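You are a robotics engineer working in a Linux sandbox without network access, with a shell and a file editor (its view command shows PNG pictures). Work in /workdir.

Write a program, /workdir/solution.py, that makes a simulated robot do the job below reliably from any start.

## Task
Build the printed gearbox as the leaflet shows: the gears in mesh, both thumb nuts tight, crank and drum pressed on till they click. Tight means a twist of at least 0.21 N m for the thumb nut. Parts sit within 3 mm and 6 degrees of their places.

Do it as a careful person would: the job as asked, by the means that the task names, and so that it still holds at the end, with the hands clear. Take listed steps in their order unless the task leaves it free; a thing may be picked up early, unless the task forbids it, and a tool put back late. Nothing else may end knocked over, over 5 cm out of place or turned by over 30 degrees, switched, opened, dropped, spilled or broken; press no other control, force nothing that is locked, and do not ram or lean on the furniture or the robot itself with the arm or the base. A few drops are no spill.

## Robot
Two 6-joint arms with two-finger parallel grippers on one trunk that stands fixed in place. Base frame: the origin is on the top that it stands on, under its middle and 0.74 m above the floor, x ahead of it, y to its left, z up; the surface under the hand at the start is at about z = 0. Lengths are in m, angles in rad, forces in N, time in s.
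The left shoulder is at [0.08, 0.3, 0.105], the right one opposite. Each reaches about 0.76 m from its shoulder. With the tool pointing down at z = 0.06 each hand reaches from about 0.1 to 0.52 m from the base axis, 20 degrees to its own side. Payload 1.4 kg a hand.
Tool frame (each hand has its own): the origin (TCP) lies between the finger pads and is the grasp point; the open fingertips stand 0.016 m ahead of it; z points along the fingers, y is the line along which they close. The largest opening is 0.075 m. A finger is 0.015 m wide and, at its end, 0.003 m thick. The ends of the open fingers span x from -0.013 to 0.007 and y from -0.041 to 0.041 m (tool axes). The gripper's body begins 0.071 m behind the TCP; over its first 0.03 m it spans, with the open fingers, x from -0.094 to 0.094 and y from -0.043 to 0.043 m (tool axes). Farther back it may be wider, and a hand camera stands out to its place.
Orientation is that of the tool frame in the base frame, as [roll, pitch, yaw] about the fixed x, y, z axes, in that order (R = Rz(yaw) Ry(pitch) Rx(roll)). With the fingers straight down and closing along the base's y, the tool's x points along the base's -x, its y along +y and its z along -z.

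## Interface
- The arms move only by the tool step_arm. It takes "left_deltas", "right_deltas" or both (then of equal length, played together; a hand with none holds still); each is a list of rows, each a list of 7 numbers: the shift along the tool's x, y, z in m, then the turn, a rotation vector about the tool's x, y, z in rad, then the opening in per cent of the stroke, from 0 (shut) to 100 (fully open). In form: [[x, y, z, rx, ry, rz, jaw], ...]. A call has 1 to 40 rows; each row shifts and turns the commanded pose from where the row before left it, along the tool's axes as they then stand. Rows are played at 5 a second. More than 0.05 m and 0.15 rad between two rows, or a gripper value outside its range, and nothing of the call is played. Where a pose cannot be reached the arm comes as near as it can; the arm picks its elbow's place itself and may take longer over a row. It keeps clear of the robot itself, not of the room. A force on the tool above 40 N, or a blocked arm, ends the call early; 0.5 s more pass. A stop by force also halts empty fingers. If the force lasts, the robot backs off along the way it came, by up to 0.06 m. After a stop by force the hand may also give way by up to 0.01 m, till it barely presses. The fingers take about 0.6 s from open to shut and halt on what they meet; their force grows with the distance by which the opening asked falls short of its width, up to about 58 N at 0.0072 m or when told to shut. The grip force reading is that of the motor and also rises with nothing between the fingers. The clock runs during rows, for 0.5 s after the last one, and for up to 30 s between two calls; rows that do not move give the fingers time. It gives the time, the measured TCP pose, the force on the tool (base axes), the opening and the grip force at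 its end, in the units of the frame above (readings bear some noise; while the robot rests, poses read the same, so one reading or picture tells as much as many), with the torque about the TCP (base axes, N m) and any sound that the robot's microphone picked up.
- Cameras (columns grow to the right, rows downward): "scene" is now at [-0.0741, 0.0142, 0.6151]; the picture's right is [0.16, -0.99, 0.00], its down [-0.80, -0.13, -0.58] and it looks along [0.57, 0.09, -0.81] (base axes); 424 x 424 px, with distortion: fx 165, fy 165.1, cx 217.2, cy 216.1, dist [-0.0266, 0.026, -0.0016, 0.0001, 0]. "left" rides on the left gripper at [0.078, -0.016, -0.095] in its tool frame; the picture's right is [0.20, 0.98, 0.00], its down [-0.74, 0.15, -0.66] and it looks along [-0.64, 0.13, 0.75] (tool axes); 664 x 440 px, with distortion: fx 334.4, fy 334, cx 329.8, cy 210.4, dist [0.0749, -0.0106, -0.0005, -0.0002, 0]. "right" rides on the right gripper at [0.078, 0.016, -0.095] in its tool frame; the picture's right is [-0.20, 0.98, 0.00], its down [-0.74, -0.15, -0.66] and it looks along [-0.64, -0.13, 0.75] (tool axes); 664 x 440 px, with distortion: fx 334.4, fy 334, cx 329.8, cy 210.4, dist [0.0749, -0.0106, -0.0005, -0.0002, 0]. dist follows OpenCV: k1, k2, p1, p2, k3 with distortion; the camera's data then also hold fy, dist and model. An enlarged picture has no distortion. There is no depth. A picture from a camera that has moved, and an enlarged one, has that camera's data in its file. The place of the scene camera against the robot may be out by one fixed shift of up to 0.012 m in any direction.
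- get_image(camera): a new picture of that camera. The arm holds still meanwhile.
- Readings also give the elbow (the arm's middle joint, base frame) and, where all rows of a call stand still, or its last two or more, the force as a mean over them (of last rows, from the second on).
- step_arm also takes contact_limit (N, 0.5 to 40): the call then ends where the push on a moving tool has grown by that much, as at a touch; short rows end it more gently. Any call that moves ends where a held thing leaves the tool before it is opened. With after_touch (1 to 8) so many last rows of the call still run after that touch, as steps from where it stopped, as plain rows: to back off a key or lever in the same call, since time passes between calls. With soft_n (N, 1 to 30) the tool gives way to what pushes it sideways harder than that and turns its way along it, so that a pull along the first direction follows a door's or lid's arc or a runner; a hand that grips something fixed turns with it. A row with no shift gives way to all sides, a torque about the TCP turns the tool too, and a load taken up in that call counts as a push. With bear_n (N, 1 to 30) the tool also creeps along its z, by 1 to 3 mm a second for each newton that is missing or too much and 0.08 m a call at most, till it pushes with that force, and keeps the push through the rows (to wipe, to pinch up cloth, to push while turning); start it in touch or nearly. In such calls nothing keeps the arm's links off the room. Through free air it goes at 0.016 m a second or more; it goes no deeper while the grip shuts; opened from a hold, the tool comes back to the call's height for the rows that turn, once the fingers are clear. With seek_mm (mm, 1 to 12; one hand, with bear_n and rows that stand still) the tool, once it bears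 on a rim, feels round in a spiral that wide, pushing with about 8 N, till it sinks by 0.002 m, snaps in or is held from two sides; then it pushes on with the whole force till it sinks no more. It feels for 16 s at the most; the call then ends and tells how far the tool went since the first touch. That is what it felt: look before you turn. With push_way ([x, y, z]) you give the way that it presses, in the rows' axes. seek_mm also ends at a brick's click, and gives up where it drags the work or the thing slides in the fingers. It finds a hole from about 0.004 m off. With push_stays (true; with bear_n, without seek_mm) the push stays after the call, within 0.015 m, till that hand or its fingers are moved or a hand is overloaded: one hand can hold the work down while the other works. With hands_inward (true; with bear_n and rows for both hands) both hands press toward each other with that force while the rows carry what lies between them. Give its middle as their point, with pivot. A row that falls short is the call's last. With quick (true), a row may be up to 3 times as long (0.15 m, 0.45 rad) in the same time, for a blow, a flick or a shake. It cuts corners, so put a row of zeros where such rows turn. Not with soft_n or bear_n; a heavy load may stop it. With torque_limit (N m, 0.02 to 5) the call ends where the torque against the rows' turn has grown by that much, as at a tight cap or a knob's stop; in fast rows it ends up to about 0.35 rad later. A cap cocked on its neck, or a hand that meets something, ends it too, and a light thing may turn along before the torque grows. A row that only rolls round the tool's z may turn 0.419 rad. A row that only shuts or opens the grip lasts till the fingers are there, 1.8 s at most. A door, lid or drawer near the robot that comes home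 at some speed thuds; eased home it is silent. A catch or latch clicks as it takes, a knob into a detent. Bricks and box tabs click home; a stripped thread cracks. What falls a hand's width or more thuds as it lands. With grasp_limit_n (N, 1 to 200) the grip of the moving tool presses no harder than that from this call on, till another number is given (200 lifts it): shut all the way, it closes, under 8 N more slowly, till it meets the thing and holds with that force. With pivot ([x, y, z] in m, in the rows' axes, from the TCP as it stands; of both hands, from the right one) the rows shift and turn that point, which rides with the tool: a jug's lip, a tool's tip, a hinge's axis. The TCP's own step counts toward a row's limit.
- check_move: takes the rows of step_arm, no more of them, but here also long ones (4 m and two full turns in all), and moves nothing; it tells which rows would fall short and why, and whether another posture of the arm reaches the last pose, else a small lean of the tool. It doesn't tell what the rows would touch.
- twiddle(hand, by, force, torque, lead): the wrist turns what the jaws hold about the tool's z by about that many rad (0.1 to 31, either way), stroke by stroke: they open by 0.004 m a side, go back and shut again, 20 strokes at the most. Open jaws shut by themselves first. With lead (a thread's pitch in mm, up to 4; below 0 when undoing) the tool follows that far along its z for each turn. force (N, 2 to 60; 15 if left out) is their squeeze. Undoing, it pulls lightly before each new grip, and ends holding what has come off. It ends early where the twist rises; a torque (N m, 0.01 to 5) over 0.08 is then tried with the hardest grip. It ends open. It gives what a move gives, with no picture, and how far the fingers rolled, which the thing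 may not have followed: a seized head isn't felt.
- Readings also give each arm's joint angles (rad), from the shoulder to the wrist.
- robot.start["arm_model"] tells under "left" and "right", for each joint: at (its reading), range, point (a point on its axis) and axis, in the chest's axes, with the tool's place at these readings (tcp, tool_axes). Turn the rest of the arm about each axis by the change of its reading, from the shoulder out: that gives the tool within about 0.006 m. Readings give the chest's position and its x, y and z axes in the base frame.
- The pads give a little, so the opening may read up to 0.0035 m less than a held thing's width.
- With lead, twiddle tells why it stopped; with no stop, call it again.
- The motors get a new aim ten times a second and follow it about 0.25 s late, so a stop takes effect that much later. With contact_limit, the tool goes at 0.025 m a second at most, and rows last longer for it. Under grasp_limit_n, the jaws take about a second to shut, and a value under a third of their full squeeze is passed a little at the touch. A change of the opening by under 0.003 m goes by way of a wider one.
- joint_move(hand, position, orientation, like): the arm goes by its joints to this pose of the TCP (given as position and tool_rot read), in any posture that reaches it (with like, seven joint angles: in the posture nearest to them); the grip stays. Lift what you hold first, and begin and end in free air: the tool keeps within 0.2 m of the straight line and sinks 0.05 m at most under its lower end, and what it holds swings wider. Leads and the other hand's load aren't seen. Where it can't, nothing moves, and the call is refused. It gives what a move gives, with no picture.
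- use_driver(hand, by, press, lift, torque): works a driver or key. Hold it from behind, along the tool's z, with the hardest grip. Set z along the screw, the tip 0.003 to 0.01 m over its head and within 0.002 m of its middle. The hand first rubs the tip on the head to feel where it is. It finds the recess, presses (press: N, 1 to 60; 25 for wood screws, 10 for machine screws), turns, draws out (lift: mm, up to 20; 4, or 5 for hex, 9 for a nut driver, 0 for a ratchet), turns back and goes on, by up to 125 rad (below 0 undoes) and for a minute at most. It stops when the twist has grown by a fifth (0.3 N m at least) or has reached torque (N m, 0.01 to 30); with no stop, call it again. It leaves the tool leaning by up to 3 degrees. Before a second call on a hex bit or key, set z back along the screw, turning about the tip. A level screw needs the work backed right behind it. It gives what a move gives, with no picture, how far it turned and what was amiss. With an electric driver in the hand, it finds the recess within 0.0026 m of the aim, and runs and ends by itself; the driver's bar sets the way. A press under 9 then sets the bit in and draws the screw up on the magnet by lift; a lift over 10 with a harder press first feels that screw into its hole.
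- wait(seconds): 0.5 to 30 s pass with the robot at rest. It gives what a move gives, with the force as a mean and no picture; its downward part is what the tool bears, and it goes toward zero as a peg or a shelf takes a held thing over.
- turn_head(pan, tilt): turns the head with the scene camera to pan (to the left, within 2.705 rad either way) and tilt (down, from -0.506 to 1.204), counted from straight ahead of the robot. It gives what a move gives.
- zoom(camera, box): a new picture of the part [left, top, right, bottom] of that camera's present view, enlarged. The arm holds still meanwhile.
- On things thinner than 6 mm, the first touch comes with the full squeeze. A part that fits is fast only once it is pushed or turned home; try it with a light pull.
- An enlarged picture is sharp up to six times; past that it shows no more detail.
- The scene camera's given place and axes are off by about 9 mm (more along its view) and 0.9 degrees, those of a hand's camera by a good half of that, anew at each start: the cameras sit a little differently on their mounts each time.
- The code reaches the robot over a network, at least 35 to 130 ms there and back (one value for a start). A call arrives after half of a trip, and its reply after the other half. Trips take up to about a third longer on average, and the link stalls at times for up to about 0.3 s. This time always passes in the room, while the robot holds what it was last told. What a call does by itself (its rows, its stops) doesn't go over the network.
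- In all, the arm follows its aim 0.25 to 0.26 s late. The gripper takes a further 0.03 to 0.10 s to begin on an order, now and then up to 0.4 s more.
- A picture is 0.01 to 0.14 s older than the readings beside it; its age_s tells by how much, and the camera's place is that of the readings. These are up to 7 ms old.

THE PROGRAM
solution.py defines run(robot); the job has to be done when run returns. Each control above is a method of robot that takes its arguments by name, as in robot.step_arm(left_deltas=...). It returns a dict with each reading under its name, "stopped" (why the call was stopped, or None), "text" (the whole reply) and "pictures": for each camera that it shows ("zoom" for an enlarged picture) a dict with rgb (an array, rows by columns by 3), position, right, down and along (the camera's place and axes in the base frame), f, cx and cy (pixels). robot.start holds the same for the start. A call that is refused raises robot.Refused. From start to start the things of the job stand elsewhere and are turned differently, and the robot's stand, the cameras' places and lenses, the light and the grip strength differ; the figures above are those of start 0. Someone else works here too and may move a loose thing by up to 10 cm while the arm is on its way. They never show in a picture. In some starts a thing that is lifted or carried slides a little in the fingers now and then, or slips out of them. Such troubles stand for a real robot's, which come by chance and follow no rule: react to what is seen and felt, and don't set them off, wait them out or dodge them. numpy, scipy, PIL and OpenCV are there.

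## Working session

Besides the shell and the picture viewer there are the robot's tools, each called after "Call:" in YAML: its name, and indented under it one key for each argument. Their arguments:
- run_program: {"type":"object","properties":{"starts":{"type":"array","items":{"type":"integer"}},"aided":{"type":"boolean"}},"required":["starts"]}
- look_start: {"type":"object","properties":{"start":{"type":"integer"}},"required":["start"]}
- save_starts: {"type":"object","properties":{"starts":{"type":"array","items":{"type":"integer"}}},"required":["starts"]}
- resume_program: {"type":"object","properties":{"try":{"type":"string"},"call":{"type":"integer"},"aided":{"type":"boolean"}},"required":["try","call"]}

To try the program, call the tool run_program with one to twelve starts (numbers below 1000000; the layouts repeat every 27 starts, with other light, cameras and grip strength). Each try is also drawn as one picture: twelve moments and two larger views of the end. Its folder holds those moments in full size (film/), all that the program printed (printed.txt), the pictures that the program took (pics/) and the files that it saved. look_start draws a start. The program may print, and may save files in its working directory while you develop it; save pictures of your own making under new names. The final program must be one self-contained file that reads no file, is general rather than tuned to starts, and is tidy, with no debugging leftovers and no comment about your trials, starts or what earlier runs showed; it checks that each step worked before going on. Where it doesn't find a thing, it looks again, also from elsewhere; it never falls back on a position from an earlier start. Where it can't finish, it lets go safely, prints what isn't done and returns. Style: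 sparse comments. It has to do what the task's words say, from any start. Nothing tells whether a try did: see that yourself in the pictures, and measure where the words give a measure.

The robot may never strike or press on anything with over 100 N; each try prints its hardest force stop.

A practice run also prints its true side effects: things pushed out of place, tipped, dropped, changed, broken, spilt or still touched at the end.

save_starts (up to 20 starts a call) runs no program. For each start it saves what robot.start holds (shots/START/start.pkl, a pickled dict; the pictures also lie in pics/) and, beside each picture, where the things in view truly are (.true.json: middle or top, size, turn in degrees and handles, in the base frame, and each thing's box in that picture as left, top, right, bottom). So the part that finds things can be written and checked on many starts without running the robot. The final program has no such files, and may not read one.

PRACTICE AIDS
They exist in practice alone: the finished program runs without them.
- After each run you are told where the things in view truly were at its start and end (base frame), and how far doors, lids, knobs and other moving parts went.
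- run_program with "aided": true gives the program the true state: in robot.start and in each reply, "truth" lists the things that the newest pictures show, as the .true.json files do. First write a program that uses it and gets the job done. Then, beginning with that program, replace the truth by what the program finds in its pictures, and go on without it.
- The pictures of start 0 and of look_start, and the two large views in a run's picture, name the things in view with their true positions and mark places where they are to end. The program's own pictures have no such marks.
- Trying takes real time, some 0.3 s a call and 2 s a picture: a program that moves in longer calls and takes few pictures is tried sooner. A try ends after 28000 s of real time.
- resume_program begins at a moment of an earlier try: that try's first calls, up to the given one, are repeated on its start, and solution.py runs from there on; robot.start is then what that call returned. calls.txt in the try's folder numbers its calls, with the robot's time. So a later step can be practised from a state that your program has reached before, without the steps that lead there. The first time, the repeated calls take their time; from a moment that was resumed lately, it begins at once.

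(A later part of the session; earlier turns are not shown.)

View /workdir/pics/a.png

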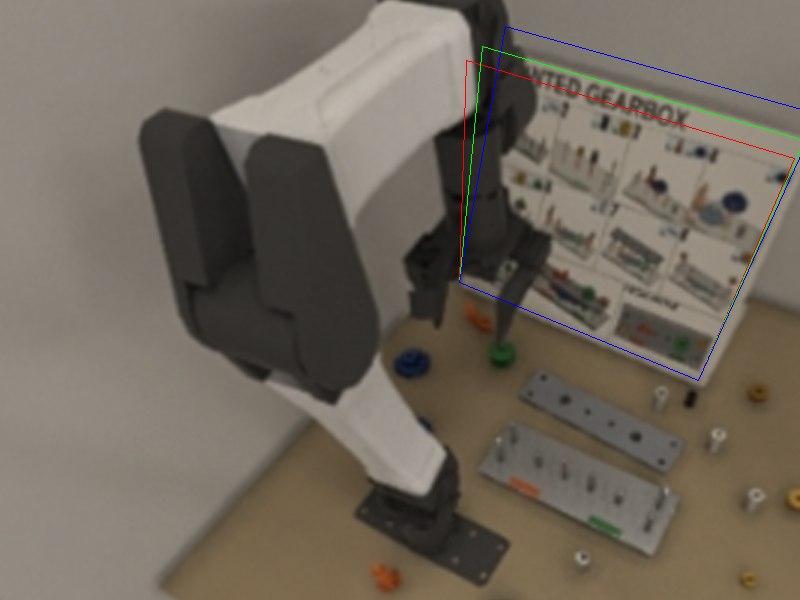

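```bash
cd /workdir && ls -la . src dev && wc -l src/*.py
```

```text
.:
total 56
drwxr-xr-x  8 agent agent 4096 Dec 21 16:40 .
drwxr-xr-x 22 root  root  4096 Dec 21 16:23 ..
drwxr-xr-x  2 agent agent 4096 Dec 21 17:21 dev
-rw-r--r--  1 agent agent  768 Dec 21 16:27 montage.py
drwxr-xr-x  2 agent agent 4096 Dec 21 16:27 pics
drwxr-xr-x 16 agent agent 4096 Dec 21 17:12 runs
drwxr-xr-x 19 agent agent 4096 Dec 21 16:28 shots
-rw-r--r--  1 agent agent 8566 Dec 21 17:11 solution.py
drwxr-xr-x  2 agent agent 4096 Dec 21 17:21 src
drwxr-xr-x  3 agent agent 4096 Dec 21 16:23 start0

dev:
total 276
drwxr-xr-x 2 agent agent   4096 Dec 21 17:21 .
drwxr-xr-x 8 agent agent   4096 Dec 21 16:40 ..
-rw-r--r-- 1 agent agent   1216 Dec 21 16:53 colstat.py
-rw-r--r-- 1 agent agent   1439 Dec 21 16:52 grid.py
-rw-r--r-- 1 agent agent   1181 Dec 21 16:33 kin.py
-rw-r--r-- 1 agent agent   1538 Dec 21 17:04 lib.py
-rw-r--r-- 1 agent agent 171424 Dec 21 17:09 m_arm.pkl
-rw-r--r-- 1 agent agent   1407 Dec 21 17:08 m_arm.py
-rw-r--r-- 1 agent agent   2084 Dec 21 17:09 m_arm2.py
-rw-r--r-- 1 agent agent   2106 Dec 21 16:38 m_base.pkl
-rw-r--r-- 1 agent agent   1465 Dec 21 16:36 m_base.py
-rw-r--r-- 1 agent agent   2934 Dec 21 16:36 m_base2.py
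-rw-r--r-- 1 agent agent   2978 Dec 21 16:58 m_bundle.py
-rw-r--r-- 1 agent agent   2635 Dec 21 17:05 m_finger.py
-rw-r--r-- 1 agent agent   1445 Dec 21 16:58 m_parts.py
-rw-r--r-- 1 agent agent   3428 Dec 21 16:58 pmodels.py
-rw-r--r-- 1 agent agent    694 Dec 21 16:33 shots.py
-rw-r--r-- 1 agent agent    571 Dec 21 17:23 t1.py
-rw-r--r-- 1 agent agent   1549 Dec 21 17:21 t2.py
-rw-r--r-- 1 agent agent    416 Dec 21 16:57 v1.py
-rw-r--r-- 1 agent agent   2634 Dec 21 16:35 vis0.py
-rw-r--r-- 1 agent agent   2144 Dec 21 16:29 x1.py
-rw-r--r-- 1 agent agent   1480 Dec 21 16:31 x2.py
-rw-r--r-- 1 agent agent   3830 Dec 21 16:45 x3.py
-rw-r--r-- 1 agent agent   1935 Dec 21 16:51 x4.py
-rw-r--r-- 1 agent agent    929 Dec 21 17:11 x5.py
-rw-r--r-- 1 agent agent   2277 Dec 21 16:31 xlib.py
-rw-r--r-- 1 agent agent   3201 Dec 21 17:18 xlib2.py

src:
total 56
drwxr-xr-x 2 agent agent  4096 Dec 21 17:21 .
drwxr-xr-x 8 agent agent  4096 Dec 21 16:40 ..
-rw-r--r-- 1 agent agent  5862 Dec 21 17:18 a_geom.py
-rw-r--r-- 1 agent agent 15545 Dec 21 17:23 b_vision.py
-rw-r--r-- 1 agent agent  4190 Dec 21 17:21 c_parts.py
-rw-r--r-- 1 agent agent 11545 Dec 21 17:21 d_arm.py
-rw-r--r-- 1 agent agent  2771 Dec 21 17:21 e_find.py
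  156 src/a_geom.py
  282 src/b_vision.py
   79 src/c_parts.py
  251 src/d_arm.py
   60 src/e_find.py
  828 total
```

```bash
cd /workdir && cat src/a_geom.py src/b_vision.py
```

```text
"""Builds the printed gearbox. Lengths are in mm, poses are 4 x 4 matrices."""
from itertools import accumulate

import cv2
import numpy as np
from scipy.linalg import eigh
from scipy.spatial import ConvexHull
from scipy.spatial.transform import Rotation

UP = np.array([0., 0., 1.])
DEG = np.pi / 180


def rot(w):
    w = np.asarray(w, float)
    if w.ndim == 1:
        return cv2.Rodrigues(w)[0]
    return Rotation.from_rotvec(w.reshape(-1, 3)).as_matrix().reshape(*w.shape, 3)


def rotvec(R):
    return Rotation.from_matrix(R).as_rotvec()


def pose(p=(0, 0, 0), R=np.eye(3)):
    T = np.zeros(np.broadcast_shapes(np.shape(p)[:-1], R.shape[:-2]) + (4, 4))
    T[..., :3, :3], T[..., :3, 3], T[..., 3, 3] = R, p, 1
    return T


def flat(x, y, z=0., yaw=0.):
    return pose((x, y, z), rot(np.multiply.outer(yaw, UP)))


def inv(T):
    return pose(-T[:3, :3].T @ T[:3, 3], T[:3, :3].T)


def apply(T, X):
    if T.ndim == 2:
        return np.asarray(X, float) @ T[:3, :3].T + T[:3, 3]
    return np.asarray(X, float) @ T[..., :3, :3].swapaxes(-1, -2) + T[..., None, :3, 3]


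def shifted(T, d):
    return pose(T[..., :3, 3] + d, T[..., :3, :3])


def twist(T):
    return np.r_[rotvec(T[:3, :3]), T[:3, 3]]


def untwist(x):
    return pose(x[3:], rot(x[:3]))


def adjoint(T):
    R = T[:3, :3]
    return np.block([[R, 0 * R], [np.cross(T[:3, 3], R.T).T, R]])


def between(A, B, count):
    """Poses on the straight way from A to B, both included."""
    k = np.linspace(0, 1, count)[:, None]
    return pose(A[:3, 3] + k * (B[:3, 3] - A[:3, 3]), A[:3, :3] @ rot(k * rotvec(A[:3, :3].T @ B[:3, :3])))


def unit(v):
    return v / np.maximum(np.linalg.norm(v, axis=-1, keepdims=True), 1e-12)


def wrap(a, period=2 * np.pi):
    return (a + period / 2) % period - period / 2


def yaw_of(T):
    return np.arctan2(T[1, 0], T[0, 0])


def lean_of(T):
    return np.arccos(np.clip(T[2, 2], -1, 1))


def swing(a, b):
    """The smallest rotation that takes the direction a to b."""
    c = np.cross(a, b)
    return rot(unit(c) * np.arctan2(np.linalg.norm(c), a @ b))


def tool_down(yaw, tilt=0.):
    """Fingers down, the camera looking toward yaw; a positive tilt points the fingers that way too."""
    return rot(UP * yaw) @ rot((0, -tilt, 0)) @ np.diag([-1., 1., -1.])


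class Chain:
    """Kinematics of one arm. Joints: turret, shoulder, elbow, wrist pitch, wrist swing, roll."""
    USED = [0, 1, 3, 4, 5, 6]
    SQUARE = np.array([0, 0, 1, 1, 1, 0]) * np.pi / 2

    def __init__(self, model, chest):
        at, self.limits, point, axis = (np.array(model[k], float)[self.USED] for k in ('at', 'range', 'point', 'axis'))
        self.limits[2, 0] = .4
        self.zero, self.points, self.axes = at, point * 1e3 + chest, unit(axis)
        self.tcp = pose(np.array(model['tcp']) * 1e3 + chest, Rotation.from_matrix(np.array(model['tool_axes']).T).as_matrix())
        self.tcp, (self.points, self.axes) = self.forward(self.SQUARE), self.lines(self.SQUARE)
        self.zero, self.sense = self.SQUARE, np.sign(self.axes[0, 2])
        foot, shoulder, elbow, pitch, hinge, roll = self.points
        self.foot = foot[:2]
        self.shoulder = np.array([shoulder[0] - foot[0], shoulder[2]])
        self.upper, self.fore = elbow[2] - shoulder[2], (pitch - elbow)[[0, 2]]
        self.drop = pitch[2] - hinge[2]
        self.wrist = apply(inv(self.tcp), (roll[0], roll[1], hinge[2]))

    def links(self, q):
        """How each link has moved from the square posture."""
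        R = rot(self.axes * (q - self.zero)[..., None])
        turns = np.moveaxis(pose(self.points - (R @ self.points[..., None])[..., 0], R), -3, 0)
        return list(accumulate(turns, np.matmul))

    def forward(self, q):
        return self.links(q)[5] @ self.tcp

    def lines(self, q):
        M = np.array(self.links(q))
        return apply(M, self.points[:, None])[:, 0], (M[:, :3, :3] @ self.axes[..., None])[..., 0]

    def levers(self, q):
        """How much farther out than usual the weight hangs from shoulder, elbow and wrist."""
        slope = q[..., 1] + q[..., 2] - np.pi / 2
        hand = 150 * np.cos(slope + q[..., 3])
        fore = self.fore[0] * np.cos(slope) + self.fore[1] * np.sin(slope) + .6 * hand
        return np.stack([self.upper * np.sin(q[..., 1]) + fore - 350, fore - 250, hand], -1) / 300

    def solve(self, T):
        """Joint angles for one pose or a stack of poses; NaN where the arm is too short."""
        R = T[..., :3, :3]
        w = T[..., :3, 3] + R @ self.wrist
        bearing = np.arctan2(w[..., 1] - self.foot[1], w[..., 0] - self.foot[0])
        c, s = np.cos(bearing), np.sin(bearing)
        out, side = np.stack([c, s, 0 * c], -1), np.stack([-s, c, 0 * c], -1)
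        z = R[..., 2]
        tilt = np.arctan2((z * out).sum(-1), -z[..., 2])
        r = np.hypot(w[..., 0] - self.foot[0], w[..., 1] - self.foot[1]) - self.drop * np.sin(tilt) - self.shoulder[0]
        h = w[..., 2] + self.drop * np.cos(tilt) - self.shoulder[1]
        a, b, d = self.upper, np.hypot(*self.fore), np.hypot(r, h)
        with np.errstate(invalid='ignore'):
            q1 = np.arctan2(r, h) - np.arccos((a * a + d * d - b * b) / (2 * a * d))
            q2 = np.arccos((d * d - a * a - b * b) / (2 * a * b)) + np.arctan2(self.fore[1], self.fore[0])
        hinge = out * np.cos(tilt)[..., None] + UP * np.sin(tilt)[..., None]
        q4 = np.pi / 2 - self.sense * np.arcsin(np.clip((z * side).sum(-1), -1, 1))
        q5 = self.sense * np.arctan2((hinge * R[..., 1]).sum(-1), -(hinge * R[..., 0]).sum(-1))
        return np.stack([self.sense * bearing, q1, q2, np.pi - tilt - q1 - q2, q4, q5], -1)

    def margin(self, q):
        """Distance to the nearest joint limit; negative where the pose is out of reach."""
        return np.nan_to_num(np.minimum(q - self.limits[:, 0], self.limits[:, 1] - q).min(-1), nan=-1.)


# Log chroma (R/G, B/G) of each material against that of the table.
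HUES = {'grey': (-.11, .21), 'yellow': (.10, -.93), 'brass': (.15, -.58), 'orange': (.58, -.60),
        'green': (-.75, -.30), 'blue': (-.52, .73)}
COLOURS = ['table', 'white', 'black', *HUES]


def ramp(x, low, high):
    return np.clip((x - low) / (high - low), 0, 1)


def sample(image, P):
    P = P.astype(np.float32)
    return cv2.remap(image, P[..., 0], P[..., 1], cv2.INTER_LINEAR, borderMode=cv2.BORDER_REPLICATE)


def camera_of(picture):
    axes = np.array([picture['right'], picture['down'], picture['along']]).T
    return pose(np.array(picture['position']) * 1e3, Rotation.from_matrix(axes).as_matrix())


class View:
    """An undistorted picture, the pose of its camera, and the pixels that are of no use."""

    def __init__(self, picture, table=(.12, -.23)):
        self.rgb, self.f, self.centre = picture['rgb'], picture['f'], np.array([picture['cx'], picture['cy']])
        self.camera, self.size = camera_of(picture), np.array(self.rgb.shape[1::-1])
        self.sharp = cv2.GaussianBlur(self.rgb.astype(np.float32), (0, 0), .6)
        log = np.log(cv2.GaussianBlur(self.sharp, (0, 0), .8) + 4)
        chroma, level = log[..., [0, 2]] - log[..., 1:2], log.mean(2)
        self.table = np.array(table, np.float32)
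        few = chroma[::5, ::5].reshape(-1, 2)
        for width in (.08, .06, .05, .05):
            near = np.linalg.norm(few - self.table, axis=1) < width
            if near.mean() > .08:
                self.table = few[near].mean(0)
        self.chroma, self.maps = chroma - self.table, {}
        weight = self.colour('table')
        small = [cv2.GaussianBlur(cv2.resize(a, None, fx=.125, fy=.125, interpolation=cv2.INTER_AREA), (0, 0), 4)
                 for a in (weight * level, weight)]
        mean = (weight * level).sum() / weight.sum() if weight.mean() > .02 else 4.5
        self.level = level - cv2.resize((small[0] + .01 * mean) / (small[1] + .01), tuple(map(int, self.size))).astype(np.float32)
        self.blind = np.zeros(self.rgb.shape[:2], np.uint8)

    def colour(self, name):
        """How well each pixel matches a material, from 0 to 1."""
        if name not in self.maps:
            if name == 'table':
                p = ramp(np.linalg.norm(self.chroma, axis=2), .16, .09)
            elif name == 'white':
                along = self.chroma @ unit(np.float32(HUES['grey']))
                p = ramp(along, .05, .12) * ramp(np.linalg.norm(self.chroma - np.float32(HUES['grey']), axis=2), .3, .22) * ramp(self.level, -.9, -.6)
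            elif name == 'black':
                p = ramp(np.linalg.norm(self.chroma - np.float32(HUES['grey']) * .7, axis=2), .45, .3) * ramp(self.level - .2 * (1 - self.colour('table')), -.45, -.75)
            else:
                hue = np.float32(HUES[name])
                along = self.chroma @ unit(hue)
                across = np.abs(self.chroma @ unit(hue[::-1] * np.float32([1, -1])))
                size = np.linalg.norm(hue)
                p = ramp(along, .3 * size, .65 * size) * ramp(across - .3 * along, .12, .04)
                if name == 'grey':
                    p = p * ramp(along, .6, .45)
            self.maps[name] = p.astype(np.float32)
        return self.maps[name]

    def project(self, X):
        return X[..., :2] / np.maximum(X[..., 2:], 5) * self.f + self.centre

    def pixel(self, X):
        return self.project(apply(inv(self.camera), X))

    def ground(self, P, z=0.):
        """Where the rays through the pixels P meet the height z."""
        P = np.asarray(P, float)
        rays = np.concatenate([(P - self.centre) / self.f, np.ones_like(P[..., :1])], -1) @ self.camera[:3, :3].T
        return self.camera[:3, 3] + rays * (z - self.camera[2, 3]) / np.minimum(rays[..., 2:], -1e-3)

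    def paint(self, mask, hulls, T, value=1):
        M = inv(self.camera) @ T
        for vertices in hulls:
            X = apply(M, vertices)
            if X[:, 2].max() > 20:
                P = np.round(np.clip(self.project(X), -2e4, 2e4) * 16).astype(np.int32)
                cv2.fillConvexPoly(mask, cv2.convexHull(P), value, shift=4)
        return mask

    def hide(self, hulls, T, margin):
        """Marks what stands in the way as blind, with a margin in pixels."""
        mask = self.paint(np.zeros_like(self.blind), hulls, T)
        self.blind |= cv2.distanceTransform(1 - mask, cv2.DIST_L2, 3) <= margin

    def hide_balls(self, centres, radii):
        for X, r in zip(apply(inv(self.camera), centres), radii):
            if X[2] > r:
                cv2.circle(self.blind, np.round(self.project(X)).astype(int).tolist(), int(r * self.f * np.linalg.norm(X) / X[2] ** 2), 1, -1)

    def usable(self, P, border=3):
        inside = ((P > border) & (P < self.size - 1 - border)).all(-1)
        x, y = np.moveaxis(np.clip(np.round(P), 0, self.size - 1).astype(int), -1, 0)
        return inside & (self.blind[y, x] == 0)


class Shape:
    """Convex solids (vertices, colour, whether their creases show; None for one that only hides others)
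    and flat outlines (points, colour within)."""

    def __init__(self, solids, outlines=()):
        self.solids, self.outlines = list(solids), list(outlines)
        self.hulls = [np.array(s[0], float) for s in self.solids]
        self.colours = np.array([COLOURS.index(s[1]) if s[1] else -1 for s in self.solids])
        edges, planes = [], []
        for vertices, colour, (_, _, creases) in zip(self.hulls, self.colours, self.solids):
            hull = ConvexHull(vertices)
            planes.append(hull.equations[np.unique(hull.equations.round(3), axis=0, return_index=True)[1]])
            i, k = np.nonzero(hull.neighbors > np.arange(len(hull.neighbors))[:, None])
            n1, n2 = hull.equations[i, :3], hull.equations[hull.neighbors[i, k], :3]
            a, b = vertices[hull.simplices[i, (k + 1) % 3]], vertices[hull.simplices[i, (k + 2) % 3]]
            bend = (n1 * n2).sum(1)
            edges.append(np.c_[a, b, n1, n2, bool(creases) & (bend < .5), np.full(len(a), colour), np.zeros(len(a))][(bend < .99999) & (creases is not None)])
        for points, colour in self.outlines:
            a = np.array(points, float)
            b = np.roll(a, -1, 0)
            out = unit(np.cross(b - a, UP))
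            edges.append(np.c_[a, b, UP + 0 * a, out, np.zeros(len(a)), np.full(len(a), COLOURS.index(colour) if colour else -1), np.ones(len(a))])
        self.edges = np.vstack(edges)
        self.planes, self.first = np.vstack(planes).astype(np.float32), np.cumsum([0] + [len(p) for p in planes[:-1]])
        self.vertices = np.vstack(self.hulls)
        self.middle = (self.vertices.min(0) + self.vertices.max(0)) / 2
        self.radius = np.linalg.norm(self.vertices - self.middle, axis=1).max()

    def placed(self, T):
        return Shape([(apply(T, v), *rest) for v, *rest in self.solids], [(apply(T, v), c) for v, c in self.outlines])

    def __add__(self, other):
        return Shape(self.solids + other.solids, self.outlines + other.outlines)

    def crossing(self, X, eye, shrink):
        """Where each ray from the eye (0) through X (1) enters each solid; infinite for a miss."""
        start = (self.planes[:, :3] @ eye + self.planes[:, 3] + shrink).astype(np.float32)
        slope = (X - eye).astype(np.float32) @ self.planes[:, :3].T
        t = -start / np.where(np.abs(slope) < 1e-9, 1e-9, slope)
        enter = np.maximum.reduceat(np.where(slope < 0, t, -np.inf), self.first, axis=1)
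        leave = np.minimum.reduceat(np.where(slope < 0, np.inf, t), self.first, axis=1)
        return np.where(enter < leave, enter, np.inf)

    def marks(self, view, T, spacing):
        """Points on the visible edges, their outward normals across the line of sight, and the colour
        within wherever the edge parts it from another one (else -1)."""
        M = inv(view.camera) @ T
        eye, e = inv(M)[:3, 3], self.edges
        front = [((eye - e[:, :3]) * e[:, k:k + 3]).sum(1) > 0 for k in (6, 9)]
        rim = np.where(e[:, 14] > 0, front[0], front[0] != front[1])
        keep = rim | (front[0] & front[1] & (e[:, 12] > 0))
        e, rim = e[keep], rim[keep]
        ends = [apply(M, e[:, k:k + 3]) for k in (0, 3)]
        depth = np.maximum(np.maximum(ends[0][:, 2], ends[1][:, 2]), 60)
        length = np.linalg.norm(np.cross(e[:, 3:6] - e[:, :3], unit(e[:, :3] - eye)), axis=1) * view.f / depth
        run = np.r_[0, np.cumsum(length)]
        at = np.interp(np.arange(spacing / 2, run[-1], spacing), run, np.arange(len(run)))
        i = at.astype(int)
        e, rim = e[i], rim[i]
        X = e[:, :3] + (e[:, 3:6] - e[:, :3]) * (at - i)[:, None]
        keep = view.usable(view.project(apply(M, X))) & (apply(M, X)[:, 2] > 30)
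        e, rim, X = e[keep], rim[keep], X[keep]
        N = unit(np.cross(e[:, 3:6] - e[:, :3], X - eye))
        N *= np.where((N * (e[:, 9:12] + e[:, 6:9] * (1 - e[:, 14:]))).sum(1) < 0, -1, 1)[:, None]
        keep = self.crossing(X + .1 * N, eye, .08).min(1, initial=np.inf) > 1
        e, rim, X, N = e[keep], rim[keep], X[keep], N[keep]
        behind = self.crossing(X + .7 * N, eye, 0)
        same = np.isfinite(behind).any(1) & (self.colours[behind.argmin(1)] == e[:, 13])
        return X, N, np.where(rim & (~same | (e[:, 14] > 0)), e[:, 13], -1).astype(int)


def find_edges(view, P, n, colour, reach, by_colour):
    """Looks along the normals n from the pixels P for the best edge; gives its offset and its weight."""
    step = max(.5, reach / 16)
    lag = 2 if by_colour else 1
    pad = 6
    k = step * np.arange(-np.ceil(reach / step) - pad, np.ceil(reach / step) + pad + 1)
    Q = P[:, None] + n[:, None] * k[:, None]
    side = n[:, None, ::-1] * [1, -1] * 1.5
    strip = (sample(view.sharp, Q) + sample(view.sharp, Q + side) + sample(view.sharp, Q - side)) / 3
    ahead = lambda a, d: a[:, pad + d:a.shape[1] - pad + d]
    change = ahead(strip, lag) - ahead(strip, -lag)
    grey = change.mean(2, keepdims=True)
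    strength = np.sqrt(grey[..., 0] ** 2 + 1.5 * ((change - grey) ** 2).sum(2))
    light = (ahead(strip, 4) + ahead(strip, -4)).mean(2) / 2 + 20
    score = np.tanh(strength / light / .25)
    for c in set(colour) - {-1}:
        p = sample(view.colour(COLOURS[c]), Q[colour == c])
        drop = np.clip((ahead(p, -6) + ahead(p, -3) - ahead(p, 3) - ahead(p, 6)) / 2, 0, 1)
        score[colour == c] = drop * (.3 + score[colour == c]) if by_colour else (.25 + drop) * score[colour == c] * 1.5
    if by_colour:
        score[colour < 0] = 0
    k = k[pad:-pad]
    rank = score * (1 + 1e-3 * strength) * np.exp(-.5 * (k / (.8 * reach)) ** 2) * ahead(view.usable(Q), 0)
    if not by_colour:
        rank[:, 1:-1] *= (strength[:, 1:-1] >= strength[:, :-2]) & (strength[:, 1:-1] >= strength[:, 2:])
    j, i = 1 + rank[:, 1:-1].argmax(1), np.arange(len(P))
    a, b, c = (strength[i, j + d] for d in (-1, 0, 1))
    offset = k[j] + step * np.clip(.5 * (a - c) / np.minimum(a - 2 * b + c, -1e-6), -.5, .5)
    return offset, np.minimum(2 * score[i, j], 1) * (rank[i, j] > 0)


class Fit:
    """The pose of a shape in a view, found from a guess by its edges.

    The guess is trusted to sigma: turns about the shape's x, y, z (degrees), then shifts along them.
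    reach is how far off, in pixels, the guess may lie."""

    def __init__(self, view, shape, guess, sigma, reach, start=None, spacing=5):
        self.T, self.share, self.count, self.support, self.cover = guess if start is None else start, 0., 0, 0., np.eye(6) * 1e6
        prior = np.diag(1 / (np.array(sigma) * np.repeat([DEG, 1], 3)) ** 2)
        reaches = [r for r in reach * .62 ** np.arange(12) if r > 3.5] + [3.5, 3, 2.5]
        made = np.inf
        for reach in reaches:
            if reach < made * .45 or reach == 3:
                X, N, colour = shape.marks(view, self.T, spacing * (2 if reach > 8 else 1))
                made = reach
            if len(X) < 12:
                self.share = 0.
                return
            M = inv(view.camera) @ self.T
            P = view.project(apply(M, X))
            n = unit(view.project(apply(M, X + .1 * N)) - P)
            offset, weight = find_edges(view, P, n, colour, reach, reach > 8)
            Q = P + n * offset[:, None]
            for scale in np.array([.6, .35, .2, .2]) * reach:
                M = inv(view.camera) @ self.T
                Y = apply(M, X)
                miss = ((Q - view.project(Y)) * n).sum(1)
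                push = (np.c_[n, -(n * Y[:, :2]).sum(1) / Y[:, 2]] * view.f / Y[:, 2:]) @ M[:3, :3]
                J = np.c_[np.cross(X, push), push]
                w = weight / (1 + (miss / scale) ** 2) ** 2 / scale ** 2 * min(.5, 40 / len(X))
                H = J.T @ (J * w[:, None]) + prior
                d = np.linalg.solve(H, J.T @ (w * miss) + prior @ twist(inv(self.T) @ guess))
                self.T = self.T @ untwist(d)
        good = weight * (np.abs(miss) < 1.2)
        outer = colour >= 0 if (colour >= 0).sum() > 10 else colour < 99
        self.share, self.count, self.cover = good[outer].mean(), good.sum(), np.linalg.inv(H)
        borne, offered = (J.T @ (J * w[:, None]) for w in (good, np.ones(len(J))))
        self.support = eigh(borne + 20 * prior, offered + 40 * prior, eigvals_only=True)[0]
        self.X, self.miss, self.weight, self.colour, self.Q, self.n = X, miss, weight, colour, Q, n

    def spread(self, point):
        """The standard error of a point of the shape."""
        J = np.c_[np.cross(np.eye(3), point).T, np.eye(3)]
        return np.sqrt(np.linalg.eigvalsh(J @ self.cover @ J.T).max())


def match(view, shape, T, colour, radius):
    """Slides the silhouette at T over the picture by up to radius pixels; gives the scores and their pixels."""
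    P = view.pixel(apply(T, shape.vertices))
    span = np.ptp(P, axis=0)
    zoom = min(1., 36 / span.min(), 160 / span.max())
    rim = int(np.clip(.16 * span.min() * zoom, 2, 6))
    corner, play = P.min(0) - (rim + 1) / zoom, int(radius * zoom) + 1
    size = (span * zoom + 2 * rim + 4).astype(int)

    def stencil(hulls):
        mask = np.zeros(size[::-1], np.uint8)
        for hull in hulls:
            cv2.fillConvexPoly(mask, cv2.convexHull(np.round((view.pixel(apply(T, hull)) - corner) * zoom * 16).astype(np.int32)), 1, shift=4)
        return mask

    def contrast(image, inner, outer):
        warp = lambda a: cv2.warpAffine(a, np.c_[np.eye(2) * zoom, play - corner * zoom], tuple(map(int, size + 2 * play)))
        seen = warp(1 - view.blind.astype(np.float32))
        image = warp(cv2.blur(image, (int(1 / zoom) | 1,) * 2)) * seen
        mean = lambda a, mask: cv2.matchTemplate(a, (mask / max(mask.sum(), 1)).astype(np.float32), cv2.TM_CCORR)
        return np.subtract(*[mean(image, mask) / np.maximum(mean(seen, mask), .6) for mask in (inner, outer)])

    mask = stencil(shape.hulls)
    scores = contrast(view.colour(colour), mask, cv2.dilate(mask, cv2.getStructuringElement(cv2.MORPH_ELLIPSE, (2 * rim + 1,) * 2)) - mask)
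    if colour == 'white' and T[2, 2] > .9:
        # A white tube hardly stands out from the table, but its bore does from its top.
        bore = shape.outlines[0][0]
        face, hole = stencil([bore * (1.5, 1.5, 1)]) - stencil([bore]), stencil([bore * (.7, .7, 1)])
        scores = np.sqrt(np.clip(scores, 0, 1) * np.clip(contrast(view.level, face, hole) / .55, 0, 1))
    shift = (np.stack(np.meshgrid(*[np.arange(2 * play + 1)] * 2), -1) - play) / zoom
    return scores, view.pixel(apply(T, shape.middle)) + shift
```

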